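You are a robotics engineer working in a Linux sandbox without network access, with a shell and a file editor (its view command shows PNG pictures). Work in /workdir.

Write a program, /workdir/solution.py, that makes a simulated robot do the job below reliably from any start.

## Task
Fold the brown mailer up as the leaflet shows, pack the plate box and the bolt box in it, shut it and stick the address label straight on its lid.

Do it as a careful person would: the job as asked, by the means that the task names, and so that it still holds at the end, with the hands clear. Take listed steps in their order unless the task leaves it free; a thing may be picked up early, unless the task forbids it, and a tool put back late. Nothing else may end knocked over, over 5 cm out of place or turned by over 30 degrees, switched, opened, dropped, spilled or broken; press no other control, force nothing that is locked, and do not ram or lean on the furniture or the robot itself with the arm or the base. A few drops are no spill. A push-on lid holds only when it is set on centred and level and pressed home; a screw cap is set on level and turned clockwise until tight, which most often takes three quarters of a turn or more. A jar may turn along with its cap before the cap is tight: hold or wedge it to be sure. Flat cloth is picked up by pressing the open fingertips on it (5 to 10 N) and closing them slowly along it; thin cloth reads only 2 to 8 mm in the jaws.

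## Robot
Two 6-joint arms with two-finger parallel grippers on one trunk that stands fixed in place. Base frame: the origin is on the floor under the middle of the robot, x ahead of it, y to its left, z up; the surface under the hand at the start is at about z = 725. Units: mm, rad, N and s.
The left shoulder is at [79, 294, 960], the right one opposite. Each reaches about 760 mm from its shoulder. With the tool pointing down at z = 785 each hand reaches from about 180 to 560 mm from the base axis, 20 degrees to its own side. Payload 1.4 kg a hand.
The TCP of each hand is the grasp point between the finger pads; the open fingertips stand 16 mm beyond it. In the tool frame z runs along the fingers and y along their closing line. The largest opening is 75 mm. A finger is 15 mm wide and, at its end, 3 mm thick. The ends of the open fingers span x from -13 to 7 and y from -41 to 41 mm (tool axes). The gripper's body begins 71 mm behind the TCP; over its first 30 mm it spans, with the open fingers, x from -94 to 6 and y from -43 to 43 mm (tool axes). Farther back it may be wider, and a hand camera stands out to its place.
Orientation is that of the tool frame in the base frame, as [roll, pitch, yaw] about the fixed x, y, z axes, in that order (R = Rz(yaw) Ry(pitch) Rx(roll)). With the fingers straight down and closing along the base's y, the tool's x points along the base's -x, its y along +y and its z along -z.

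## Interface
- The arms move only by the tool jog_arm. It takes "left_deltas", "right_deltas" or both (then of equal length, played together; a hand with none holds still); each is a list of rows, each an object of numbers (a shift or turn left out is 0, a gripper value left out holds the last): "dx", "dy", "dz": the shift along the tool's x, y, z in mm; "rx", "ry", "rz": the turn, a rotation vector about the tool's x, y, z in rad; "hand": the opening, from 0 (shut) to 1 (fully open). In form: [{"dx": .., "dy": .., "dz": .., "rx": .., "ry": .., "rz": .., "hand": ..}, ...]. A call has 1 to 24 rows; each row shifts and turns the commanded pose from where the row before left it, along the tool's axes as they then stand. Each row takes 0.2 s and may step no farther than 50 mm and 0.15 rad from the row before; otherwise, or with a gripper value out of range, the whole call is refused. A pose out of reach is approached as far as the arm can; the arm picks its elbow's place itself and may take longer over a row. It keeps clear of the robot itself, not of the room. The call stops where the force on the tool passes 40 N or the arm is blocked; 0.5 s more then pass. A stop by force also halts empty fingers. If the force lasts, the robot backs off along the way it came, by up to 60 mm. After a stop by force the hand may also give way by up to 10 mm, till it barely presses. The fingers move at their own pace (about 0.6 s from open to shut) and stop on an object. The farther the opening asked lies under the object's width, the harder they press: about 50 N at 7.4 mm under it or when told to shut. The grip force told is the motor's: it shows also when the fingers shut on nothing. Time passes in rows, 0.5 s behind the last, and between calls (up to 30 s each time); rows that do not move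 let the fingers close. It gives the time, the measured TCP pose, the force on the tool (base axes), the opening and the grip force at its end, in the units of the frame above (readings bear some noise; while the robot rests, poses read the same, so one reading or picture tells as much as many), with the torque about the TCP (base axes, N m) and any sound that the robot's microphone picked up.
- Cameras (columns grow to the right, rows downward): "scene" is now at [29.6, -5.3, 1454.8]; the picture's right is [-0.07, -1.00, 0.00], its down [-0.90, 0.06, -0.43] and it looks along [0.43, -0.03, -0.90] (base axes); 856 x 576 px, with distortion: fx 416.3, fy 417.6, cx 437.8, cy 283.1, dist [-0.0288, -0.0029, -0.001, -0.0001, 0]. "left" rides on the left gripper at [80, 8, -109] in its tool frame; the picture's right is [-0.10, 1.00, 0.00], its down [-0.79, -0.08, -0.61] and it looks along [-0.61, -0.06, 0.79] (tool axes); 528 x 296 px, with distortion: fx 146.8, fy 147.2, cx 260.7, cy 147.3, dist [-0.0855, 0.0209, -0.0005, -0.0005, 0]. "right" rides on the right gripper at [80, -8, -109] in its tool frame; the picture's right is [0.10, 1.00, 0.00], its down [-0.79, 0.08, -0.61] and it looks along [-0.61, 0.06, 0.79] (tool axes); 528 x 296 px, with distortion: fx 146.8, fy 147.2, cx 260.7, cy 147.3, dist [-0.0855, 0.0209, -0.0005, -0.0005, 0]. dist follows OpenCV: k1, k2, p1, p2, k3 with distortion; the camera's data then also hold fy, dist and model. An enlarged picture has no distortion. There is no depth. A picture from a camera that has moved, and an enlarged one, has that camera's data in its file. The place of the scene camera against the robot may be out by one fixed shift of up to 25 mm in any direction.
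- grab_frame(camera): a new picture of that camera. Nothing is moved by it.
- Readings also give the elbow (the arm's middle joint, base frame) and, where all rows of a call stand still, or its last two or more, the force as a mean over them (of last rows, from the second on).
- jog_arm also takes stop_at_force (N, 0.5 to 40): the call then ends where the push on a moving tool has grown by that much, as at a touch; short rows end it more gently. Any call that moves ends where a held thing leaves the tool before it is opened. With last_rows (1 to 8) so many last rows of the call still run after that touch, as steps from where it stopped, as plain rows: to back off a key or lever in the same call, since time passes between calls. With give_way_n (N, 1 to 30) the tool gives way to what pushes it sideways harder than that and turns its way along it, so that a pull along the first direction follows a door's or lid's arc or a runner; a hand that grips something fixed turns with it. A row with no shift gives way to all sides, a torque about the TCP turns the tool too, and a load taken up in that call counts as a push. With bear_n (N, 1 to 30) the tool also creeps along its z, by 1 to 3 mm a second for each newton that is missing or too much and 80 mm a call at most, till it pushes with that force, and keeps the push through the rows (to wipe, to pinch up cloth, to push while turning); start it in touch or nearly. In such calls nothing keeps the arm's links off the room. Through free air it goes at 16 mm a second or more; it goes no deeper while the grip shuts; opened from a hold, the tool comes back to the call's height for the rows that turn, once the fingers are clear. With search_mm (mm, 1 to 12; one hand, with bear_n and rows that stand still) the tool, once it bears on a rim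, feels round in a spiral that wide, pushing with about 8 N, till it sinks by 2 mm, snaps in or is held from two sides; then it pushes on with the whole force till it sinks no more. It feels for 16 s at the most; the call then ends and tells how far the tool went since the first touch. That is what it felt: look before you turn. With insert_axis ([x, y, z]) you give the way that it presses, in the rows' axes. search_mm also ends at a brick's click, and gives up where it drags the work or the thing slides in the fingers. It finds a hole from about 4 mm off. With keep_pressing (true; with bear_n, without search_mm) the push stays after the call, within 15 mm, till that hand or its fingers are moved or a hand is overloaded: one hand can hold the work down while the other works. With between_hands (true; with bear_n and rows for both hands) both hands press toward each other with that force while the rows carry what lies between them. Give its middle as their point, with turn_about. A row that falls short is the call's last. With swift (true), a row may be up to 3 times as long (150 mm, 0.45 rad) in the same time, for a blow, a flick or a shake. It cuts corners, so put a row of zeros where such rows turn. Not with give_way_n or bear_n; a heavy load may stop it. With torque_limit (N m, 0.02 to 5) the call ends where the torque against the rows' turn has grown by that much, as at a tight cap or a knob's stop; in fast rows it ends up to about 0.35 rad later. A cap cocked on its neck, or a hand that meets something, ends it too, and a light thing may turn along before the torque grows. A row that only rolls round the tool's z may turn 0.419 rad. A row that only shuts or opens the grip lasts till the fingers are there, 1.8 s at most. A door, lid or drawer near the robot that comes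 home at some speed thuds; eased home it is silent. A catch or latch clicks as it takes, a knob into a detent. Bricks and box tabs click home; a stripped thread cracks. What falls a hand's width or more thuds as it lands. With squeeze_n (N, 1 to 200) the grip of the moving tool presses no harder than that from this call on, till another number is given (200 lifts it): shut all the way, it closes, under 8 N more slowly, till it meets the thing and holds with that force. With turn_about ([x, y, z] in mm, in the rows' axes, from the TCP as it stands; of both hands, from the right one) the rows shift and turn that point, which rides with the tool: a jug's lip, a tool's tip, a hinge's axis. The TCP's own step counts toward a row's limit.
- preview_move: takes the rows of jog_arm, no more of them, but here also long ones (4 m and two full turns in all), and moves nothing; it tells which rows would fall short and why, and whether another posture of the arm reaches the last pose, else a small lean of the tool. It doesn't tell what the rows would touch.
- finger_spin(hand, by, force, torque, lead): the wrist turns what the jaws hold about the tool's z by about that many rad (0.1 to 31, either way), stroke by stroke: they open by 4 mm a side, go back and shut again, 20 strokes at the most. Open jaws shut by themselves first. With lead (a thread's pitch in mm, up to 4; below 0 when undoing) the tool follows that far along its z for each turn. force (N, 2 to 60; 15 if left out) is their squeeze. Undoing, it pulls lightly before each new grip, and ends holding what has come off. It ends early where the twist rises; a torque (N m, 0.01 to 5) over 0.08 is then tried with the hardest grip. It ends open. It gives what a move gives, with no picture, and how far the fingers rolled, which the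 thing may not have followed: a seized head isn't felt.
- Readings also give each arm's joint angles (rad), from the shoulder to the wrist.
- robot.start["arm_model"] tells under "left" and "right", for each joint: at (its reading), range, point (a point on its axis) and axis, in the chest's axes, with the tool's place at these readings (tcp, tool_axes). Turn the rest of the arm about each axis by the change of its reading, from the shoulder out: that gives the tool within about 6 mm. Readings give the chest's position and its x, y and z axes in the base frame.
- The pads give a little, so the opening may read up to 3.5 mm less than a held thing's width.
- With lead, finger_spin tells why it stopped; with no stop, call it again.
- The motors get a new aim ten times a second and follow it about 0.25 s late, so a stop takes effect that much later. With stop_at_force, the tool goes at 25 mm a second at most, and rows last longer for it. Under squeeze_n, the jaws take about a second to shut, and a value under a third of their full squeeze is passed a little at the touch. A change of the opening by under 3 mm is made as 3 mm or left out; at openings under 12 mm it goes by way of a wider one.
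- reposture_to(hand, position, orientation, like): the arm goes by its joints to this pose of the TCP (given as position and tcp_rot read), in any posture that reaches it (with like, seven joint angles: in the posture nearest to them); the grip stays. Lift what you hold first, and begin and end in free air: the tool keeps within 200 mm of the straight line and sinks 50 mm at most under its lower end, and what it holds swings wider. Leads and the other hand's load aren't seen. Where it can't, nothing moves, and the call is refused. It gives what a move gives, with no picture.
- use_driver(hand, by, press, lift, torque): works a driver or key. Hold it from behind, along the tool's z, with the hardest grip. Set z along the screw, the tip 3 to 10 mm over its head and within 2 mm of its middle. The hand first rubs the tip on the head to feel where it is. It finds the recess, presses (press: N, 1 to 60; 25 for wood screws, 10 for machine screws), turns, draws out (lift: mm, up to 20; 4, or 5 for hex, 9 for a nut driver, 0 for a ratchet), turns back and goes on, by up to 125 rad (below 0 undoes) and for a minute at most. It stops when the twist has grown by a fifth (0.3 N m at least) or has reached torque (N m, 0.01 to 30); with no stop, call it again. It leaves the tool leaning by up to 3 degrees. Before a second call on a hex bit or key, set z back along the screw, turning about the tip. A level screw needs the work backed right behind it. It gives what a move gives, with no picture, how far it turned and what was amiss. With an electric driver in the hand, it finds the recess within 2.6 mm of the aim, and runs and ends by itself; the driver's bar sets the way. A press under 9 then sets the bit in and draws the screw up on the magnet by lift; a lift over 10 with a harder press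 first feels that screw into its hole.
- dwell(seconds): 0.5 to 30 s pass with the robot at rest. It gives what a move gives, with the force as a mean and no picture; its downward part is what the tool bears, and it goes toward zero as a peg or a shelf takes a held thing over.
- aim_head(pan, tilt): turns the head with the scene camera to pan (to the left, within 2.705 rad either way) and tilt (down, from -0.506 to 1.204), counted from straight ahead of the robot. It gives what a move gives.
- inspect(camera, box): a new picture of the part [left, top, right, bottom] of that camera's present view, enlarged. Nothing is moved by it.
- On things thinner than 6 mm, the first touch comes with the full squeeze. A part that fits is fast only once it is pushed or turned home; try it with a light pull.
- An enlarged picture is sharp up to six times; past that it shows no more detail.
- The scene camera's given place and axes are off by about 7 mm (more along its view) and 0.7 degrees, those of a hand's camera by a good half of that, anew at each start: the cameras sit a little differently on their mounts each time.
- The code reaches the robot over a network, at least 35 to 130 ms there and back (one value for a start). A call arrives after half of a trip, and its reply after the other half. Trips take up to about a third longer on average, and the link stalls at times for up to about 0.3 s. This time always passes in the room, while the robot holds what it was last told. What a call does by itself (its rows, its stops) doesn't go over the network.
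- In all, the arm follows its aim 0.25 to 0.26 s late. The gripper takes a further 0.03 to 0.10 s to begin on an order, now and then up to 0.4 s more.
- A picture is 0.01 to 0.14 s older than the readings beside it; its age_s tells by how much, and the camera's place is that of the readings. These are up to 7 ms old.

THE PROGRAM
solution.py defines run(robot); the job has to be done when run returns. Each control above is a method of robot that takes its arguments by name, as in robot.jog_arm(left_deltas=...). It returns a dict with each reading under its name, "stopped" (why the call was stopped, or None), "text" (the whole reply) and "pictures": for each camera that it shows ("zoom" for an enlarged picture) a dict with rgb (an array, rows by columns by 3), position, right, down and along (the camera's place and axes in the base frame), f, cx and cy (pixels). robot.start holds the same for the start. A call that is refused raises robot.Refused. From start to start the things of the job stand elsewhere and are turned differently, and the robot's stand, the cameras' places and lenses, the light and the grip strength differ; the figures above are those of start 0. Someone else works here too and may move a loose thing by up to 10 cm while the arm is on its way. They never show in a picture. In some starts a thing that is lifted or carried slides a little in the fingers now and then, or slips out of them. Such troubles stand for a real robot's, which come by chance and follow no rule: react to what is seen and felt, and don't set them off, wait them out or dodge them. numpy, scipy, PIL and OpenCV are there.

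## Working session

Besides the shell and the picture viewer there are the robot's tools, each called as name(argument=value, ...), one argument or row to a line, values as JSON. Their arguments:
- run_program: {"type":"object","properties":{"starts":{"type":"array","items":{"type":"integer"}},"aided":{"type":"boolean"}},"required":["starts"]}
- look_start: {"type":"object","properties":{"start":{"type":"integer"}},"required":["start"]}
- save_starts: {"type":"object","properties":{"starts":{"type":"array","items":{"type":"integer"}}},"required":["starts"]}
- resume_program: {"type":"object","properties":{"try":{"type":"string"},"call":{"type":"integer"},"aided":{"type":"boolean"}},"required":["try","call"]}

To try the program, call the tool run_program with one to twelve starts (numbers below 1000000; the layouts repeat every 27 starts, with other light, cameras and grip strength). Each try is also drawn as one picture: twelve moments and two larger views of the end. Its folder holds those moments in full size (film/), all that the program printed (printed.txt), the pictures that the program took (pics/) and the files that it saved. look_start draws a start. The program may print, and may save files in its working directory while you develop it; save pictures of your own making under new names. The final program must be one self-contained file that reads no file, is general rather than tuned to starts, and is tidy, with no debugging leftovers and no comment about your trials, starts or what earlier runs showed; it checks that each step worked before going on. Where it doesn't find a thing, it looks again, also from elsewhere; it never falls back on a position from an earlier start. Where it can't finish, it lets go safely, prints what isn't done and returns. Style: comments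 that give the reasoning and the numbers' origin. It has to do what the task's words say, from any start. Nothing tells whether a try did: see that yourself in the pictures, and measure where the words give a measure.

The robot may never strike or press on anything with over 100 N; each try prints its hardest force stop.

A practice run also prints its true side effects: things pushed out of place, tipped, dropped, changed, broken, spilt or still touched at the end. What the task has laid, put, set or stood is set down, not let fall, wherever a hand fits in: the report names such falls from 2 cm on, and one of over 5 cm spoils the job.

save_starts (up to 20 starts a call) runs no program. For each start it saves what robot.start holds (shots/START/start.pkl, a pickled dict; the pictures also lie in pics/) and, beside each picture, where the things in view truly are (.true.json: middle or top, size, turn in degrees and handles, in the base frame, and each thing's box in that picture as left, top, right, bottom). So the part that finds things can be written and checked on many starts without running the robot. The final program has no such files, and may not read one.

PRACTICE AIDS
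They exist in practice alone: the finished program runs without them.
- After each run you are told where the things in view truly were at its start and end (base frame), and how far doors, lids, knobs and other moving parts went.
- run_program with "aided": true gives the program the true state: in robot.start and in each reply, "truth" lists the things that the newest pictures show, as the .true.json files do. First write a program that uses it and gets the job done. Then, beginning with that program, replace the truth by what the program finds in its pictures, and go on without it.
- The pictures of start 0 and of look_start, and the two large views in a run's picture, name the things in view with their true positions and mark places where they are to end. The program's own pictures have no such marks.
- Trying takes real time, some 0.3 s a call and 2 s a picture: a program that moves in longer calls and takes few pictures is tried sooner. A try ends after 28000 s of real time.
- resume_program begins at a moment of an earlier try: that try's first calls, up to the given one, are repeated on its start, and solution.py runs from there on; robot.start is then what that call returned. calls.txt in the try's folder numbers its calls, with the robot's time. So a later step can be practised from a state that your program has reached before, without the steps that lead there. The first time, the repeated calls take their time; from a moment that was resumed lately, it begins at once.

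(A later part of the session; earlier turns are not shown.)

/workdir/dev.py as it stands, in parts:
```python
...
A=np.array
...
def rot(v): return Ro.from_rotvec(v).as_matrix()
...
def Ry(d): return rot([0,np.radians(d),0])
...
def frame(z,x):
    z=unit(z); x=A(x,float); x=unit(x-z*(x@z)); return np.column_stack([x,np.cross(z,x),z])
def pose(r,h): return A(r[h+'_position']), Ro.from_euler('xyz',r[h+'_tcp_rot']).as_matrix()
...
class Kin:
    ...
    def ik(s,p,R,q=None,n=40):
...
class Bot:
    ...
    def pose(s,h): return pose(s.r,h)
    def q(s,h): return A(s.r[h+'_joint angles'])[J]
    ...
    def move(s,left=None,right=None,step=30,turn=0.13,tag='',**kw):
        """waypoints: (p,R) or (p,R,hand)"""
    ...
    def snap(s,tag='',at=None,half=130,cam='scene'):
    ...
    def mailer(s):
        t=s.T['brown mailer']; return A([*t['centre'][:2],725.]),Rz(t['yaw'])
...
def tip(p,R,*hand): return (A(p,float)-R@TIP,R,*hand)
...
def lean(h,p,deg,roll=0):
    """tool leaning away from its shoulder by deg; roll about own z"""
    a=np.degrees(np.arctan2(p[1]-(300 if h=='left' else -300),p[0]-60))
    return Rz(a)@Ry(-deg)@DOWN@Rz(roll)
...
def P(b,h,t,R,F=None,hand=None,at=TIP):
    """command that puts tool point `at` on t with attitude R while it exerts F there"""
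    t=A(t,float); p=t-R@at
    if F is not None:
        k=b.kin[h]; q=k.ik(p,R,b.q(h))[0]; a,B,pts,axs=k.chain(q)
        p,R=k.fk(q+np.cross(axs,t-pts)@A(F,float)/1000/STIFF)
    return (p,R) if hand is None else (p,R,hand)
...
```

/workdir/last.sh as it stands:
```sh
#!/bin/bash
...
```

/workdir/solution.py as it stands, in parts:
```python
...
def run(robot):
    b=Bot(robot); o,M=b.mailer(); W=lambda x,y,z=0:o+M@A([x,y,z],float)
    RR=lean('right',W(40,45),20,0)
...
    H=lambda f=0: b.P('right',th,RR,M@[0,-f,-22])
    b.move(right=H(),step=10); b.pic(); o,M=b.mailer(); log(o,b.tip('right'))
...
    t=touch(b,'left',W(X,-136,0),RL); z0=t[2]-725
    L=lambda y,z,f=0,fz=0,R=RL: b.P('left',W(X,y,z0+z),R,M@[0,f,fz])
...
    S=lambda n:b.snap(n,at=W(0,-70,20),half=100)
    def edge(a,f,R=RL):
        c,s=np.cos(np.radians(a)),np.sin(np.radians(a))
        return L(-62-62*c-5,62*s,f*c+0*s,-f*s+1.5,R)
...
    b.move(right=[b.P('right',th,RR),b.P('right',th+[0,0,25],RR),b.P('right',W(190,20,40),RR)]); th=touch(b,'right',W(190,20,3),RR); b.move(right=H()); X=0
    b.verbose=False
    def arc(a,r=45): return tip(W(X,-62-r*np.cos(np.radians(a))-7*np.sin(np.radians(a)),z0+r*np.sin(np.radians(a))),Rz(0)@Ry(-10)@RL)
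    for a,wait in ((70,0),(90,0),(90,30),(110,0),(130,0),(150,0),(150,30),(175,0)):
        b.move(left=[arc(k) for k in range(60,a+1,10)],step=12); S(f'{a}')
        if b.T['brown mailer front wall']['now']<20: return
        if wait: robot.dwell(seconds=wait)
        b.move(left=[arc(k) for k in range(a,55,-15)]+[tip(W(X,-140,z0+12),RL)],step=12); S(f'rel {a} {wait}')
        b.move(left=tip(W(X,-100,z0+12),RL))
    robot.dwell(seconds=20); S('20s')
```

run_program(
  starts=[25],
  aided=true,
)

```text
start 25: the program crashed; ended at 2 s after 1 calls; force stops 0; side effects: none; picture: runs/018_start25/film.png
truly, at the start (base frame, mm): brown mailer middle [445.0, 136.0, 726.0], turned -92.0 degrees; plate box middle [441.0, 571.0, 735.0], turned -131.0 degrees; brown mailer inside top [449.0, 136.0, 728.0], turned -92.0 degrees; bolt box middle [590.0, 327.0, 734.0], turned -3.0 degrees; address label middle [565.0, -279.0, 800.0], turned -70.0 degrees; brown mailer left front ear middle [358.0, 272.0, 726.0], turned to -0.0 degrees (shut 90.0, open 0.0); brown mailer right front ear middle [348.0, 7.0, 726.0], turned to -0.0 degrees (shut 90.0, open 0.0); brown mailer front wall middle [352.0, 139.0, 726.0], turned to 0.0 degrees (shut 90.0, open 0.0); brown mailer left outer wall middle [450.0, 276.0, 726.0], turned to 0.0 degrees (shut 90.0, open 0.0); brown mailer left wall top middle [451.0, 311.0, 726.0], turned to 0.0 degrees (shut 90.0, open 0.0); brown mailer right outer wall middle [439.0, -4.0, 726.0], turned to 0.0 degrees (shut 90.0, open 0.0); brown mailer right wall top middle [438.0, -39.0, 726.0], turned to 0.0 degrees (shut 90.0, open 0.0); brown mailer left inner wall middle [452.0, 345.0, 726.0], turned to 0.0 degrees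 (shut 90.0, open 0.0); brown mailer right inner wall middle [437.0, -73.0, 726.0], turned to 0.0 degrees (shut 90.0, open 0.0); brown mailer left back ear middle [541.0, 265.0, 726.0], turned to 0.0 degrees (shut 90.0, open 0.0); brown mailer right back ear middle [531.0, 0.0, 726.0], turned to 0.0 degrees (shut 90.0, open 0.0)
truly, at the end (base frame, mm): brown mailer middle [445.0, 136.0, 726.0], turned -92.0 degrees; plate box middle [441.0, 571.0, 735.0], turned -131.0 degrees; brown mailer inside top [449.0, 136.0, 728.0], turned -92.0 degrees; bolt box middle [590.0, 327.0, 734.0], turned -3.0 degrees; address label middle [565.0, -279.0, 800.0], turned -70.0 degrees; brown mailer front wall middle [352.0, 139.0, 726.0], turned to 0.0 degrees (shut 90.0, open 0.0); brown mailer back wall middle [538.0, 133.0, 726.0], turned to -0.0 degrees (shut 90.0, open 0.0); brown mailer right outer wall middle [439.0, -4.0, 726.0], turned to 0.0 degrees (shut 90.0, open 0.0); brown mailer left front ear middle [358.0, 272.0, 726.0], turned to -0.0 degrees (shut 90.0, open 0.0); brown mailer right back ear middle [531.0, 0.0, 726.0], turned to 0.0 degrees (shut 90.0, open 0.0); brown mailer right wall top middle [438.0, -39.0, 726.0], turned to 0.0 degrees (shut 90.0, open 0.0); brown mailer right front ear middle [348.0, 7.0, 726.0], turned to -0.0 degrees (shut 90.0, open 0.0); brown mailer right inner wall middle [437.0, -73.0, 726.0], turned to 0.0 degrees (shut 90.0, open 0.0); brown mailer lid middle [629.0, 129.0, 726.0], turned to -0.0 degrees (shut 90.0, open 0.0); brown mailer left outer wall middle [450.0, 276.0, 726.0], turned to 0.0 degrees (shut 90.0, open 0.0); brown mailer right lid wing middle [626.0, 9.0, 726.0], turned to 0.0 degrees (shut 90.0, open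 0.0)
truly, parts that move: brown mailer left front ear turns from 90 (shut) to 0 (open) degrees: -0 at the start, -0 to -0 on the way, -0 at the end; brown mailer right front ear turns from 90 (shut) to 0 (open) degrees: -0 at the start, -0 to -0 on the way, -0 at the end; brown mailer front wall turns from 90 (shut) to 0 (open) degrees: 0 at the start, 0 to 0 on the way, 0 at the end; brown mailer left outer wall turns from 90 (shut) to 0 (open) degrees: 0 at the start, 0 to 0 on the way, 0 at the end; brown mailer left wall top turns from 90 (shut) to 0 (open) degrees: 0 at the start, 0 to 0 on the way, 0 at the end; brown mailer right outer wall turns from 90 (shut) to 0 (open) degrees: 0 at the start, 0 to 0 on the way, 0 at the end; brown mailer right wall top turns from 90 (shut) to 0 (open) degrees: 0 at the start, 0 to 0 on the way, 0 at the end; brown mailer left inner wall turns from 90 (shut) to 0 (open) degrees: 0 at the start, 0 to 0 on the way, 0 at the end
Traceback (most recent call last):
  File "solution.py", line 6, in run
    b.move(right=tip(W(40,45,100),RR,0),left=tip(W(-40,-160,120),DOWN,0)); b.verbose=False
    ~~~~~~^^^^^^^^^^^^^^^^^^^^^^^^^^^^^^^^^^^^^^^^^^^^^^^^^^^^^^^^^^^^^^^
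  File "/workdir/dev.py", line 98, in move
    if 'out of reach' in r['text'] and s.strict: raise RuntimeError('out of reach')
                                                 ^^^^^^^^^^^^^^^^^^^^^^^^^^^^^^^^^^
RuntimeError: out of reach
```

```bash
cd /workdir; W=150 ./last.sh
```

```text
/workdir/runs/018_start25/
2s  l [289.3 188.8 871.9] e[ 1.8  7.2 10.9] F[ 0.9 -0.6  1.4] w0 r [453.3  75.7 847.7] e[-31.9 -15.7   7.3] F[ 1.5  1.8 -0.4] w0 right hand out of rea
```

```bash
cd /workdir
cat > dry.py <<'E'
import sys,glob,runpy,os
sys.path.insert(0,'/workdir')
from dev import *
class Fake:
    class Refused(Exception): pass
    def __init__(s,n):
        s.start=pickle.load(open(f'/workdir/shots/{n}/start.pkl','rb'))
        T={t['name']:t for f in glob.glob(f'/workdir/shots/{n}/pics/*.true.json') for t in json.load(open(f))['things']}
        s.start['truth']=list(T.values()); s.r=dict(s.start); s.k={h:Kin(m) for h,m in s.start['arm_model'].items()}
        s.c={h:pose(s.r,h) for h in s.k}; s.q={h:s.k[h].at for h in s.k}; s.n=0; s.r['text']=''
    def jog_arm(s,**kw):
        s.n+=1
        for h in s.k:
            bad=[]
            for i,w in enumerate(kw.get(h+'_deltas',[])):
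                p,R=s.c[h]; d=A([w.get(a,0) for a in('dx','dy','dz')]); v=A([w.get(a,0) for a in('rx','ry','rz')])
                assert np.linalg.norm(d)<=50 and np.linalg.norm(v)<=.15
                s.c[h]=p+R@d,R@rot(v); s.q[h],m,j=s.k[h].ik(*s.c[h],s.q[h])
                if m<0.03: bad.append((round(m,2),j,i,s.c[h][0]))
                if 'hand' in w: s.r[h+'_gripper_width']=75*w['hand']
            if bad:
                import traceback; ln=[f.lineno for f in traceback.extract_stack() if f.filename.endswith('solution.py')]
                print('LIMIT call',s.n,'line',ln,h,min(bad,key=lambda t:t[0]))
            s.r[h+'_position']=list(s.c[h][0]); s.r[h+'_tcp_rot']=list(Ro.from_matrix(s.c[h][1]).as_euler('xyz')); q=np.zeros(7); q[J]=s.q[h]; s.r[h+'_joint angles']=list(q)
        return dict(s.r)
    def grab_frame(s,camera): return dict(s.r)
    def inspect(s,camera,box): return dict(s.r,pictures={'zoom':s.start['pictures'][camera]})
    def dwell(s,**k): return dict(s.r)
    def aim_head(s,**k): return dict(s.r)
os.makedirs('/workdir/tmp/dry',exist_ok=True); os.chdir('/workdir/tmp/dry'); os.system('rm -f *'); os.environ['DRY']='1'
f=Fake(int(sys.argv[1])); runpy.run_path('/workdir/solution.py')['run'](f); print('dry ok',f.n)
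E
cat >> dev.py <<'E'
DRY=lambda: 'DRY' in os.environ
def autolean(b,h,p,roll=0,least=0):
    for d in range(least,70,4):
        R=lean(h,p,d,roll)
        if b.kin[h].ik(*tip(A(p)+[0,0,60],R))[1]>0.12: return R
    raise RuntimeError('no lean')
_touch=touch
def touch(b,h,p,R,**k):
    t=_touch(b,h,p,R,**k); return A(p,float) if DRY() else t
E
sed -i "s/RR=lean('right',W(40,45),20,0)/RR=autolean(b,'right',W(40,45))/; s/\['now'\]<20: return/['now']<20 and not DRY(): return/" solution.py; python3 dry.py 25
```

```text
dry ok 37
```

```bash
cd /workdir; echo ------; cat dev.py; echo ------; cat solution.py; echo -----; cat dry.py; cat last.sh; ls runs
```

```text
------
import numpy as np, cv2, json, os, pickle
from scipy.spatial.transform import Rotation as Ro
np.set_printoptions(precision=1,suppress=True,linewidth=200)
A=np.array
def log(*a):
    with open('log.txt','a') as f: print(*a,file=f)
def unit(v): v=A(v,float); return v/np.linalg.norm(v)
def rot(v): return Ro.from_rotvec(v).as_matrix()
def rv(R): return Ro.from_matrix(R).as_rotvec()
def Rz(d): return rot([0,0,np.radians(d)])
def Rx(d): return rot([np.radians(d),0,0])
def Ry(d): return rot([0,np.radians(d),0])
DOWN=np.diag([-1.,1,-1])
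def frame(z,x):
    z=unit(z); x=A(x,float); x=unit(x-z*(x@z)); return np.column_stack([x,np.cross(z,x),z])
def pose(r,h): return A(r[h+'_position']), Ro.from_euler('xyz',r[h+'_tcp_rot']).as_matrix()
J=[0,1,3,4,5,6]
class Kin:
    def __init__(s,m,chest=(0,0,960)):
        s.at=A(m['at'])[J]; s.rng=A(m['range'])[J]; s.pt=A(m['point'])[J]+chest
        s.ax=A([unit(m['axis'][j]) for j in J]); s.p0=A(m['tcp'])+chest
        u,_,v=np.linalg.svd(A(m['tool_axes']).T); s.R0=u@v
    def chain(s,q):
        R=np.eye(3); t=np.zeros(3); pts=[];axs=[]
        for i in range(6):
            pts.append(R@s.pt[i]+t); axs.append(R@s.ax[i])
            Q=cv2.Rodrigues(s.ax[i]*(q[i]-s.at[i]))[0]
            t=R@(s.pt[i]-Q@s.pt[i])+t; R=R@Q
        return R@s.p0+t,R@s.R0,A(pts),A(axs)
    def fk(s,q): return s.chain(q)[:2]
    def ik(s,p,R,q=None,n=40):
        q=s.at.copy() if q is None else A(q,float)
        for _ in range(n):
            a,B,pts,axs=s.chain(q)
            e=np.r_[(p-a)/200,cv2.Rodrigues(R@B.T)[0].ravel()]
            if e@e<1e-8: break
            Jm=np.vstack([np.cross(axs,a-pts).T/200,axs.T])
            d=np.linalg.solve(Jm.T@Jm+1e-3*np.eye(6),Jm.T@e)
            q=q+d*min(1,0.4/np.abs(d).max())
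        m=np.minimum(q-s.rng[:,0],s.rng[:,1]-q)
        return q,(m.min() if e@e<1e-4 else -9),int(m.argmin())+1
def project(c,P):
    P=np.atleast_2d(A(P,float))-c['position']
    z=P@c['along']; x=P@c['right']/z; y=P@c['down']/z
    if 'dist' in c:
        k1,k2,p1,p2,k3=c['dist']; r2=x*x+y*y; g=1+r2*(k1+r2*(k2+r2*k3))
        x,y=x*g+2*p1*x*y+p2*(r2+2*x*x),y*g+p1*(r2+2*y*y)+2*p2*x*y
    return np.column_stack([c['cx']+c['f']*x,c['cy']+c.get('fy',c['f'])*y])
def rays(c,uv):
    uv=np.atleast_2d(A(uv,float))
    K=A([[c['f'],0,c['cx']],[0,c.get('fy',c['f']),c['cy']],[0,0,1]])
    xy=cv2.undistortPointsIter(uv.reshape(-1,1,2),K,A(c.get('dist',np.zeros(5)),float),None,None,(3,30,1e-6)).reshape(-1,2)
    return xy[:,:1]*c['right']+xy[:,1:]*c['down']+c['along']
def onplane(c,uv,z):
    d=rays(c,uv); return c['position']+d*((z-c['position'][2])/d[:,2:])
def loadpic(path):
    c={k:(A(v) if isinstance(v,list) else v) for k,v in json.load(open(path.replace('.png','.json'))).items()}
    c['rgb']=cv2.imread(path)[:,:,::-1]; return c
SH={'brown mailer ':'','left ':'L','right ':'R','outer wall':'out','inner wall':'in','wall top':'top','front ear':'fe','back ear':'be','lid wing':'wing','front wall':'FRONT','back wall':'BACK'}
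def short(n):
    for a,b in SH.items(): n=n.replace(a,b)
    return n
class Bot:
    def __init__(s,robot):
        s.robot=robot; s.r=robot.start; s.n=0
        m=robot.start.get('arm_model') or pickle.load(open('/workdir/shots/0/start.pkl','rb'))['arm_model']
        s.kin={h:Kin(m[h]) for h in('left','right')}
        s.cmd={h:pose(s.r,h) for h in s.kin}; s.T={}; s.note(s.r); s.verbose=True; s.strip=[]; s.strict=True
    def note(s,r):
        for t in r.get('truth') or []: s.T[t['name']]=t
    def pose(s,h): return pose(s.r,h)
    def q(s,h): return A(s.r[h+'_joint angles'])[J]
    def F(s,h): return A(s.r.get(h+'_mean force',s.r[h+'_ft_force']))
    def move(s,left=None,right=None,step=30,turn=0.13,tag='',**kw):
        """waypoints: (p,R) or (p,R,hand)"""
        W={h:(w if isinstance(w,list) else [w]) for h,w in(('left',left),('right',right)) if w is not None}
        n=max(len(w) for w in W.values())
        cur=dict(s.cmd); rows={h:[] for h in W}; ends=[]
        for i in range(n):
            tg={h:w[min(i,len(w)-1)] for h,w in W.items()}
            k=max(1,*[int(np.ceil(max(np.linalg.norm(t[0]-cur[h][0])/step,np.linalg.norm(rv(cur[h][1].T@t[1]))/turn)-1e-6)) for h,t in tg.items()])
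            a=dict(cur)
            for j in range(1,k+1):
                for h,t in tg.items():
                    p=a[h][0]+(A(t[0])-a[h][0])*j/k; R=a[h][1]@rot(rv(a[h][1].T@t[1])*j/k)
                    row=dict(zip(('dx','dy','dz','rx','ry','rz'),map(float,np.r_[cur[h][1].T@(p-cur[h][0]),rv(cur[h][1].T@R)])))
                    if len(t)>2: row['hand']=float(t[2])
                    rows[h].append(row); cur[h]=(p,R)
                ends.append(dict(cur))
        for i in range(0,len(ends),24):
            s.r=r=s.robot.jog_arm(**{h+'_deltas':w[i:i+24] for h,w in rows.items()},**kw)
            s.cmd=ends[min(i+23,len(ends)-1)]
            with open('data.txt','a') as f: print(json.dumps(dict(tag=tag,kw=list(kw),stop=bool(r['stopped']),t=r['time_s'],**{h:dict(p=list(s.cmd[h][0]),R=s.cmd[h][1].tolist(),q=list(s.q(h)),F=list(s.F(h)),T=r[h+'_wrist_torque'],rp=r[h+'_position'],rr=r[h+'_tcp_rot']) for h in W})),file=f)
            extra=[l for l in r['text'].split('\n') if not l.startswith(('left_','right_','chest','time','head','left joints','right joints'))]
            bad=r['stopped'] or 'out of reach' in r['text'] or 'bear_n' in kw or 'give_way_n' in kw
            if s.verbose or extra:
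                log(f"{r['time_s']:.0f}s {tag}",*[f"{h[0]} {s.pose(h)[0]} e{s.pose(h)[0]-s.cmd[h][0]} F{s.F(h)} w{r[h+'_gripper_width']:.0f}" for h in (W if s.verbose!=2 else s.kin)],*[e[:(16 if 'as was asked' in e else 150)] for e in extra])
            if 'out of reach' in r['text'] and s.strict: raise RuntimeError('out of reach')
            if bad:
                for h in W: s.cmd[h]=s.pose(h)
                if r['stopped'] or 'out of reach' in r['text']: return False
        return True
    def shift(s,h,d,**kw): return s.move(**{h:(s.cmd[h][0]+A(d,float),s.cmd[h][1])},**kw)
    def grip(s,h,w,**kw): return s.move(**{h:(*s.cmd[h],w)},**kw)
    def pic(s,cam='scene',box=None):
        r=s.robot.grab_frame(camera=cam) if box is None else s.robot.inspect(camera=cam,box=[int(b) for b in box])
        s.note(r); s.last=r; c=r['pictures'][cam if box is None else 'zoom']
        if box is None and cam=='scene': s.scene=c
        return c
    def snap(s,tag='',at=None,half=130,cam='scene'):
        if cam=='scene':
            if not hasattr(s,'scene'): s.pic()
            if at is None: at=A(s.T['brown mailer']['centre'])+[20,0,30]
            u,v=project(s.scene,at)[0]
            u=np.clip(u,half,856-half); hv=half*576/856; v=np.clip(v,hv,576-hv)
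            c=s.pic('scene',[u-half,v-hv,u+half,v+hv])
        else: c=s.pic(cam)
        im=cv2.resize(c['rgb'][:,:,::-1],(535,360),interpolation=cv2.INTER_AREA)
        im=(255*(im/255.)**0.7).astype('uint8')
        cv2.putText(im,f'{len(s.strip)} {tag}',(5,22),0,0.7,(0,255,255),2); s.strip.append(im)
        for k in range(0,len(s.strip),9):
            L=s.strip[k:k+9]; L=L+[im*0]*(-len(L)%3)
            cv2.imwrite(f'strip{k//9}.jpg',np.vstack([np.hstack(L[i:i+3]) for i in range(0,len(L),3)]))
        tr=s.last.get('truth') or []
        log('  SNAP',len(s.strip)-1,tag,*sorted(f"{short(t['name'])}={t['now']:.0f}" for t in tr if 'now' in t and abs(t['now'])>1),*[f"| {t['centre']} yaw {t['yaw']} tilt {t['tilt']}" for t in tr if t['name']=='brown mailer'])
        return c
    def mailer(s):
        t=s.T['brown mailer']; return A([*t['centre'][:2],725.]),Rz(t['yaw'])
TIP=A([1.,0,16])
def tip(p,R,*hand): return (A(p,float)-R@TIP,R,*hand)
def touch(b,h,p,R,f=3,above=15,depth=15,hand=0):
    """tip over p, then down until touch"""
    b.move(**{h:tip(A(p)+[0,0,above],R,hand)},tag='over')
    b.move(**{h:tip(A(p)+[0,0,-depth],R,hand)},step=3,stop_at_force=f,tag='touch')
    q,Q=b.pose(h); t=q+Q@TIP; log('   tip at',t); return t
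def hold(b,h,n=28,rows=8):
    b.move(**{h:[b.cmd[h]]*rows},bear_n=n,keep_pressing=True,insert_axis=[float(v) for v in -b.cmd[h][1][2]],tag='hold')

def ang(b,tag='',at=None,half=100):
    b.snap(tag,at=at,half=half)
def touch(b,h,p,R,above=20,depth=12,hand=0):
    b.move(**{h:tip(A(p)+[0,0,above],R,hand)},tag='over')
    b.move(**{h:tip(A(p)+[0,0,-depth],R,hand)},step=5,tag='touch')
    q,Q=b.pose(h); t=q+Q@TIP; log('   tip at',t); return t

def lean(h,p,deg,roll=0):
    """tool leaning away from its shoulder by deg; roll about own z"""
    a=np.degrees(np.arctan2(p[1]-(300 if h=='left' else -300),p[0]-60))
    return Rz(a)@Ry(-deg)@DOWN@Rz(roll)
STIFF=A([80,80,80,10,10,10.])
def P(b,h,t,R,F=None,hand=None,at=TIP):
    """command that puts tool point `at` on t with attitude R while it exerts F there"""
    t=A(t,float); p=t-R@at
    if F is not None:
        k=b.kin[h]; q=k.ik(p,R,b.q(h))[0]; a,B,pts,axs=k.chain(q)
        p,R=k.fk(q+np.cross(axs,t-pts)@A(F,float)/1000/STIFF)
    return (p,R) if hand is None else (p,R,hand)
Bot.P=P
def tipnow(b,h,at=TIP): p,R=b.pose(h); return p+R@at
Bot.tip=tipnow
def touch(b,h,p,R,above=20,depth=5,hand=0,f=2.5,at=TIP):
    p=A(p,float)
    b.move(**{h:b.P(h,p+[0,0,above],R,None,hand,at)},tag='over')
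    b.move(**{h:[b.P(h,p+[0,0,-depth],R,None,hand,at),b.P(h,p+[0,0,-depth],R,[0,0,-f],hand,at)]},step=6,tag='touch')
    t=b.tip(h,at); log('   tip at',t,'want',p); return t
DRY=lambda: 'DRY' in os.environ
def autolean(b,h,p,roll=0,least=0):
    for d in range(least,70,4):
        R=lean(h,p,d,roll)
        if b.kin[h].ik(*tip(A(p)+[0,0,60],R))[1]>0.12: return R
    raise RuntimeError('no lean')
_touch=touch
def touch(b,h,p,R,**k):
    t=_touch(b,h,p,R,**k); return A(p,float) if DRY() else t
------
import sys; sys.path.insert(0,'/workdir')
from dev import *
def run(robot):
    b=Bot(robot); o,M=b.mailer(); W=lambda x,y,z=0:o+M@A([x,y,z],float)
    RR=autolean(b,'right',W(40,45))
    b.move(right=tip(W(40,45,100),RR,0),left=tip(W(-40,-160,120),DOWN,0)); b.verbose=False
    th=touch(b,'right',W(40,45,3),RR); b.verbose=True
    H=lambda f=0: b.P('right',th,RR,M@[0,-f,-22])
    b.move(right=H(),step=10); b.pic(); o,M=b.mailer(); log(o,b.tip('right'))
    RL=frame([0,0,-1],M@[0,-1,0]); X=38
    t=touch(b,'left',W(X,-136,0),RL); z0=t[2]-725
    L=lambda y,z,f=0,fz=0,R=RL: b.P('left',W(X,y,z0+z),R,M@[0,f,fz])
    b.move(left=[L(-136,0,0,-1),L(-129,0,3,-1),L(-129,0,8,-1)],right=[H(),H(),H(5)],step=4)
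    S=lambda n:b.snap(n,at=W(0,-70,20),half=100)
    def edge(a,f,R=RL):
        c,s=np.cos(np.radians(a)),np.sin(np.radians(a))
        return L(-62-62*c-5,62*s,f*c+0*s,-f*s+1.5,R)
    b.move(left=[edge(0,8),edge(10,8),edge(20,7)],step=2.5); S('lift')
    b.move(left=[edge(30,6),edge(45,4),edge(55,2)],right=H(),step=4); S('lift')
    b.move(right=[b.P('right',th,RR),b.P('right',th+[0,0,25],RR),b.P('right',W(190,20,40),RR)]); th=touch(b,'right',W(190,20,3),RR); b.move(right=H()); X=0
    b.verbose=False
    def arc(a,r=45): return tip(W(X,-62-r*np.cos(np.radians(a))-7*np.sin(np.radians(a)),z0+r*np.sin(np.radians(a))),Rz(0)@Ry(-10)@RL)
    for a,wait in ((70,0),(90,0),(90,30),(110,0),(130,0),(150,0),(150,30),(175,0)):
        b.move(left=[arc(k) for k in range(60,a+1,10)],step=12); S(f'{a}')
        if b.T['brown mailer front wall']['now']<20 and not DRY(): return
        if wait: robot.dwell(seconds=wait)
        b.move(left=[arc(k) for k in range(a,55,-15)]+[tip(W(X,-140,z0+12),RL)],step=12); S(f'rel {a} {wait}')
        b.move(left=tip(W(X,-100,z0+12),RL))
    robot.dwell(seconds=20); S('20s')
-----
import sys,glob,runpy,os
sys.path.insert(0,'/workdir')
from dev import *
class Fake:
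    class Refused(Exception): pass
    def __init__(s,n):
        s.start=pickle.load(open(f'/workdir/shots/{n}/start.pkl','rb'))
        T={t['name']:t for f in glob.glob(f'/workdir/shots/{n}/pics/*.true.json') for t in json.load(open(f))['things']}
        s.start['truth']=list(T.values()); s.r=dict(s.start); s.k={h:Kin(m) for h,m in s.start['arm_model'].items()}
        s.c={h:pose(s.r,h) for h in s.k}; s.q={h:s.k[h].at for h in s.k}; s.n=0; s.r['text']=''
    def jog_arm(s,**kw):
        s.n+=1
        for h in s.k:
            bad=[]
            for i,w in enumerate(kw.get(h+'_deltas',[])):
                p,R=s.c[h]; d=A([w.get(a,0) for a in('dx','dy','dz')]); v=A([w.get(a,0) for a in('rx','ry','rz')])
                assert np.linalg.norm(d)<=50 and np.linalg.norm(v)<=.15
                s.c[h]=p+R@d,R@rot(v); s.q[h],m,j=s.k[h].ik(*s.c[h],s.q[h])
                if m<0.03: bad.append((round(m,2),j,i,s.c[h][0]))
                if 'hand' in w: s.r[h+'_gripper_width']=75*w['hand']
            if bad:
                import traceback; ln=[f.lineno for f in traceback.extract_stack() if f.filename.endswith('solution.py')]
                print('LIMIT call',s.n,'line',ln,h,min(bad,key=lambda t:t[0]))
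            s.r[h+'_position']=list(s.c[h][0]); s.r[h+'_tcp_rot']=list(Ro.from_matrix(s.c[h][1]).as_euler('xyz')); q=np.zeros(7); q[J]=s.q[h]; s.r[h+'_joint angles']=list(q)
        return dict(s.r)
    def grab_frame(s,camera): return dict(s.r)
    def inspect(s,camera,box): return dict(s.r,pictures={'zoom':s.start['pictures'][camera]})
    def dwell(s,**k): return dict(s.r)
    def aim_head(s,**k): return dict(s.r)
os.makedirs('/workdir/tmp/dry',exist_ok=True); os.chdir('/workdir/tmp/dry'); os.system('rm -f *'); os.environ['DRY']='1'
f=Fake(int(sys.argv[1])); runpy.run_path('/workdir/solution.py')['run'](f); print('dry ok',f.n)
#!/bin/bash
d=$(ls -dt /workdir/runs/*/ | head -1); echo $d; cut -c1-${W:-260} $d/log.txt | tail -${1:-100}; for f in $d/strip*.jpg; do [ -f $f ] && cp $f /workdir/tmp/; done; true
003_start16
004_start16
005_start16
006_start16
007_start10
008_start10
009_start10
010_start10
011_start10
012_start10
013_start10
014_start10
015_start25
016_start25
017_start25
018_start25
```

run_program(
  starts=[25],
  aided=true,
)

```text
start 25: the program crashed; ended at 11 s after 6 calls; force stops 0; side effects: kit box is still touched; picture: runs/019_start25/film.png
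truly, at the start (base frame, mm): brown mailer middle [445.0, 136.0, 726.0], turned -92.0 degrees; plate box middle [441.0, 571.0, 735.0], turned -131.0 degrees; brown mailer inside top [449.0, 136.0, 728.0], turned -92.0 degrees; bolt box middle [590.0, 327.0, 734.0], turned -3.0 degrees; address label middle [565.0, -279.0, 800.0], turned -70.0 degrees; brown mailer left front ear middle [358.0, 272.0, 726.0], turned to -0.0 degrees (shut 90.0, open 0.0); brown mailer right front ear middle [348.0, 7.0, 726.0], turned to -0.0 degrees (shut 90.0, open 0.0); brown mailer front wall middle [352.0, 139.0, 726.0], turned to 0.0 degrees (shut 90.0, open 0.0); brown mailer left outer wall middle [450.0, 276.0, 726.0], turned to 0.0 degrees (shut 90.0, open 0.0); brown mailer left wall top middle [451.0, 311.0, 726.0], turned to 0.0 degrees (shut 90.0, open 0.0); brown mailer right outer wall middle [439.0, -4.0, 726.0], turned to 0.0 degrees (shut 90.0, open 0.0); brown mailer right wall top middle [438.0, -39.0, 726.0], turned to 0.0 degrees (shut 90.0, open 0.0); brown mailer left inner wall middle [452.0, 345.0, 726.0], turned to 0.0 degrees (shut 90.0, open 0.0); brown mailer right inner wall middle [437.0, -73.0, 726.0], turned to 0.0 degrees (shut 90.0, open 0.0); brown mailer left back ear middle [541.0, 265.0, 726.0], turned to 0.0 degrees (shut 90.0, open 0.0); brown mailer right back ear middle [531.0, 0.0, 726.0], turned to 0.0 degrees (shut 90.0, open 0.0)
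truly, at the end (base frame, mm): brown mailer middle [445.0, 136.0, 726.0], turned -92.0 degrees; plate box middle [441.0, 571.0, 735.0], turned -131.0 degrees; brown mailer inside top [449.0, 136.0, 728.0], turned -92.0 degrees; bolt box middle [590.0, 327.0, 734.0], turned -3.0 degrees; address label middle [565.0, -279.0, 800.0], turned -70.0 degrees; brown mailer back wall middle [538.0, 133.0, 726.0], turned to 0.0 degrees (shut 90.0, open 0.0); brown mailer front wall middle [352.0, 139.0, 727.0], turned to -0.0 degrees (shut 90.0, open 0.0); brown mailer right back ear middle [531.0, 0.0, 726.0], turned to 0.0 degrees (shut 90.0, open 0.0); brown mailer right outer wall middle [440.0, -4.0, 726.0], turned to 0.0 degrees (shut 90.0, open 0.0); brown mailer right wall top middle [438.0, -39.0, 727.0], turned to -0.0 degrees (shut 90.0, open 0.0); brown mailer lid middle [629.0, 129.0, 726.0], turned to -0.0 degrees (shut 90.0, open 0.0); brown mailer right front ear middle [348.0, 7.0, 727.0], turned to 0.0 degrees (shut 90.0, open 0.0); brown mailer left front ear middle [358.0, 272.0, 727.0], turned to -0.0 degrees (shut 90.0, open 0.0); brown mailer right lid wing middle [626.0, 9.0, 726.0], turned to 0.0 degrees (shut 90.0, open 0.0); brown mailer right inner wall middle [437.0, -73.0, 727.0], turned to -0.0 degrees (shut 90.0, open 0.0); brown mailer left back ear middle [541.0, 265.0, 726.0], turned to 0.0 degrees (shut 90.0, open 0.0)
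truly, parts that move: brown mailer left front ear turns from 90 (shut) to 0 (open) degrees: -0 at the start, -0 to -0 on the way, -0 at the end; brown mailer right front ear turns from 90 (shut) to 0 (open) degrees: -0 at the start, -0 to -0 on the way, 0 at the end; brown mailer front wall turns from 90 (shut) to 0 (open) degrees: 0 at the start, 0 to 0 on the way, -0 at the end; brown mailer left outer wall turns from 90 (shut) to 0 (open) degrees: 0 at the start, 0 to 0 on the way, 0 at the end; brown mailer left wall top turns from 90 (shut) to 0 (open) degrees: 0 at the start, 0 to 0 on the way, 0 at the end; brown mailer right outer wall turns from 90 (shut) to 0 (open) degrees: 0 at the start, 0 to 0 on the way, 0 at the end; brown mailer right wall top turns from 90 (shut) to 0 (open) degrees: 0 at the start, 0 to 0 on the way, -0 at the end; brown mailer left inner wall turns from 90 (shut) to 0 (open) degrees: 0 at the start, 0 to 0 on the way, 0 at the end
Traceback (most recent call last):
  File "solution.py", line 11, in run
    t=touch(b,'left',W(X,-136,0),RL); z0=t[2]-725
  File "/workdir/dev.py", line 174, in touch
    t=_touch(b,h,p,R,**k); return A(p,float) if DRY() else t
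  File "/workdir/dev.py", line 163, in touch
    b.move(**{h:b.P(h,p+[0,0,above],R,None,hand,at)},tag='over')
    ~~~~~~^^^^^^^^^^^^^^^^^^^^^^^^^^^^^^^^^^^^^^^^^^^^^^^^^^^^^^
  File "/workdir/dev.py", line 98, in move
    if 'out of reach' in r['text'] and s.strict: raise RuntimeError('out of reach')
                                                 ^^^^^^^^^^^^^^^^^^^^^^^^^^^^^^^^^^
RuntimeError: out of reach
```

```bash
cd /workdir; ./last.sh
```

```text
/workdir/runs/019_start25/
3s  l [287.8 181.  862.2] e[ 0.3 -0.6  1.2] F[ 0.9 -0.6  1.4] w0 r [482.5  90.4 838.5] e[-2.  -0.3 -1.5] F[ 1.5  2.  -0.2] w0
   tip at [489.   95.5 726.9] want [488.6  94.5 728. ]
9s  r [481.2  88.2 738. ] e[72.5 66.7 97.7] F[-1.5 -1.1 21.4] w0
[445. 136. 725.] [485.1  91.7 722.9]
11s over l [322.  131.5 802.9] e[13.2 28.8 41.9] F[-0.7  3.7  1.8] w0 left hand out of reach, approached as far as the arm can: row 4 (row 4: the arm would meet the other arm; short by 12.0 mm and 0.0 rad) the left forearm leant on something, up to 17 N
```

```bash
cd /workdir; cat > solution.py <<'E'
import sys; sys.path.insert(0,'/workdir')
from dev import *
def run(robot):
    b=Bot(robot); o,M=b.mailer(); W=lambda x,y,z=0:o+M@A([x,y,z],float)
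    RR=lean('right',W(195,0),10); RR=frame(RR[:,2],M@[1,0,0])
    RL=frame([0,0,-1],M@[-1,0,0]); X=-45
    b.move(right=tip(W(195,0,60),RR,1),left=tip(W(X,-93,40),RL,1))
    S=lambda n:b.snap(n,at=W(0,-70,20),half=100)
    S('over'); b.snap('hand',cam='left')
    sg=np.sign(RL[:,1]@M[:,1]); IN=A([1,sg*38.5,16.])
    th=touch(b,'right',W(195,0,3),RR,hand=1)
    H=lambda f=0: b.P('right',th,RR,M@[0,-f,-15])
    b.move(right=H(),step=10)
    t=touch(b,'left',W(X,-56,3),RL,hand=1,at=IN)
    def L(a,f,hand=None): return b.P('left',t,rot(M[:,0]*np.radians(-a))@RL,[0,0,-f],hand,at=IN)
    b.move(left=L(0,18),step=6); S('press'); b.snap('hand',cam='left')
    b.move(left=L(0,18,0),squeeze_n=8); S('squeeze')
    for a in (10,20,30):
        b.move(left=L(a,18),step=4,turn=.04); S(f'rot{a}')
    b.move(left=L(30,18,1)); S('open')
    b.move(left=[L(30,0),tip(W(X,-110,90),RL,1)]); S('up')
    RL=Ry(-25)@RL
    b.move(left=[tip(W(X,-150,30),RL,0)]); t=touch(b,'left',W(X,-140,0),RL); z0=t[2]-725
    b.move(left=[tip(W(X,-140,z0+3),RL),tip(W(X,-108,z0+3),RL)],step=8); S('under')
    b.verbose=False
    def arc(a,r=42): return tip(W(X,-62-r*np.cos(np.radians(a))-5*np.sin(np.radians(a)),z0+3+r*np.sin(np.radians(a))),RL)
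    for a,wait in ((50,0),(70,0),(90,0),(90,30),(110,0),(130,0),(150,0),(150,30),(175,0)):
        b.move(left=[arc(k) for k in range(20,a+1,10)],step=12); S(f'{a}')
        if b.T['brown mailer front wall']['now']<20 and not DRY(): return
        if wait: robot.dwell(seconds=wait)
        b.move(left=[arc(k) for k in range(a,5,-15)]+[tip(W(X,-108,z0+3),RL)],step=12); S(f'rel {a} {wait}')
    robot.dwell(seconds=20); S('20s')
E
python3 dry.py 25
```

```text
dry ok 35
```

run_program(
  starts=[25],
  aided=true,
)

```text
start 25: the program ran to its end; ended at 38 s after 31 calls; force stops 0; side effects: kit box right inner is still touched; picture: runs/020_start25/film.png
truly, at the start (base frame, mm): brown mailer middle [445.0, 136.0, 726.0], turned -92.0 degrees; plate box middle [441.0, 571.0, 735.0], turned -131.0 degrees; brown mailer inside top [449.0, 136.0, 728.0], turned -92.0 degrees; bolt box middle [590.0, 327.0, 734.0], turned -3.0 degrees; address label middle [565.0, -279.0, 800.0], turned -70.0 degrees; brown mailer left front ear middle [358.0, 272.0, 726.0], turned to -0.0 degrees (shut 90.0, open 0.0); brown mailer right front ear middle [348.0, 7.0, 726.0], turned to -0.0 degrees (shut 90.0, open 0.0); brown mailer front wall middle [352.0, 139.0, 726.0], turned to 0.0 degrees (shut 90.0, open 0.0); brown mailer left outer wall middle [450.0, 276.0, 726.0], turned to 0.0 degrees (shut 90.0, open 0.0); brown mailer left wall top middle [451.0, 311.0, 726.0], turned to 0.0 degrees (shut 90.0, open 0.0); brown mailer right outer wall middle [439.0, -4.0, 726.0], turned to 0.0 degrees (shut 90.0, open 0.0); brown mailer right wall top middle [438.0, -39.0, 726.0], turned to 0.0 degrees (shut 90.0, open 0.0); brown mailer left inner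 wall middle [452.0, 345.0, 726.0], turned to 0.0 degrees (shut 90.0, open 0.0); brown mailer right inner wall middle [437.0, -73.0, 726.0], turned to 0.0 degrees (shut 90.0, open 0.0); brown mailer left back ear middle [541.0, 265.0, 726.0], turned to 0.0 degrees (shut 90.0, open 0.0); brown mailer right back ear middle [531.0, 0.0, 726.0], turned to 0.0 degrees (shut 90.0, open 0.0)
truly, at the end (base frame, mm): brown mailer middle [441.0, 137.0, 727.0], turned -91.0 degrees; bolt box middle [590.0, 327.0, 734.0], turned -3.0 degrees; brown mailer right wall top middle [438.0, -38.0, 726.0], turned to -0.3 degrees (shut 90.0, open 0.0); brown mailer right inner wall middle [437.0, -72.0, 726.0], turned to 0.4 degrees (shut 90.0, open 0.0); brown mailer right outer wall middle [438.0, -3.0, 727.0], turned to 0.0 degrees (shut 90.0, open 0.0); brown mailer front wall middle [348.0, 139.0, 727.0], turned to 0.0 degrees (shut 90.0, open 0.0); brown mailer left front ear middle [352.0, 271.0, 727.0], turned to 0.0 degrees (shut 90.0, open 0.0); brown mailer right front ear middle [347.0, 6.0, 727.0], turned to 0.0 degrees (shut 90.0, open 0.0); brown mailer right back ear middle [530.0, 3.0, 727.0], turned to 0.0 degrees (shut 90.0, open 0.0); brown mailer left outer wall middle [444.0, 277.0, 727.0], turned to 0.1 degrees (shut 90.0, open 0.0); brown mailer left wall top middle [444.0, 312.0, 727.0], turned to -0.0 degrees (shut 90.0, open 0.0); brown mailer left inner wall middle [445.0, 346.0, 727.0], turned to -0.0 degrees (shut 90.0, open 0.0); brown mailer right lid wing middle [624.0, 13.0, 727.0], turned to 0.0 degrees (shut 90.0, open 0.0); brown mailer back wall middle [534.0, 135.0, 727.0], turned to -0.0 degrees (shut 90.0, open 0.0); brown mailer left back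 ear middle [535.0, 267.0, 727.0], turned to 0.0 degrees (shut 90.0, open 0.0); brown mailer lid middle [626.0, 133.0, 727.0], turned to 0.0 degrees (shut 90.0, open 0.0)
truly, parts that move: brown mailer left front ear turns from 90 (shut) to 0 (open) degrees: -0 at the start, -0 to -0 on the way, 0 at the end; brown mailer right front ear turns from 90 (shut) to 0 (open) degrees: -0 at the start, -0 to -0 on the way, 0 at the end; brown mailer front wall turns from 90 (shut) to 0 (open) degrees: 0 at the start, 0 to 0 on the way, 0 at the end; brown mailer left outer wall turns from 90 (shut) to 0 (open) degrees: 0 at the start, 0 to 0.1 on the way, 0.1 at the end; brown mailer left wall top turns from 90 (shut) to 0 (open) degrees: 0 at the start, 0 to 0 on the way, -0 at the end; brown mailer right outer wall turns from 90 (shut) to 0 (open) degrees: 0 at the start, 0 to 0 on the way, 0 at the end; brown mailer right wall top turns from 90 (shut) to 0 (open) degrees: 0 at the start, -0.4 to 0 on the way, -0.3 at the end; brown mailer left inner wall turns from 90 (shut) to 0 (open) degrees: 0 at the start, 0 to 0 on the way, -0 at the end
```

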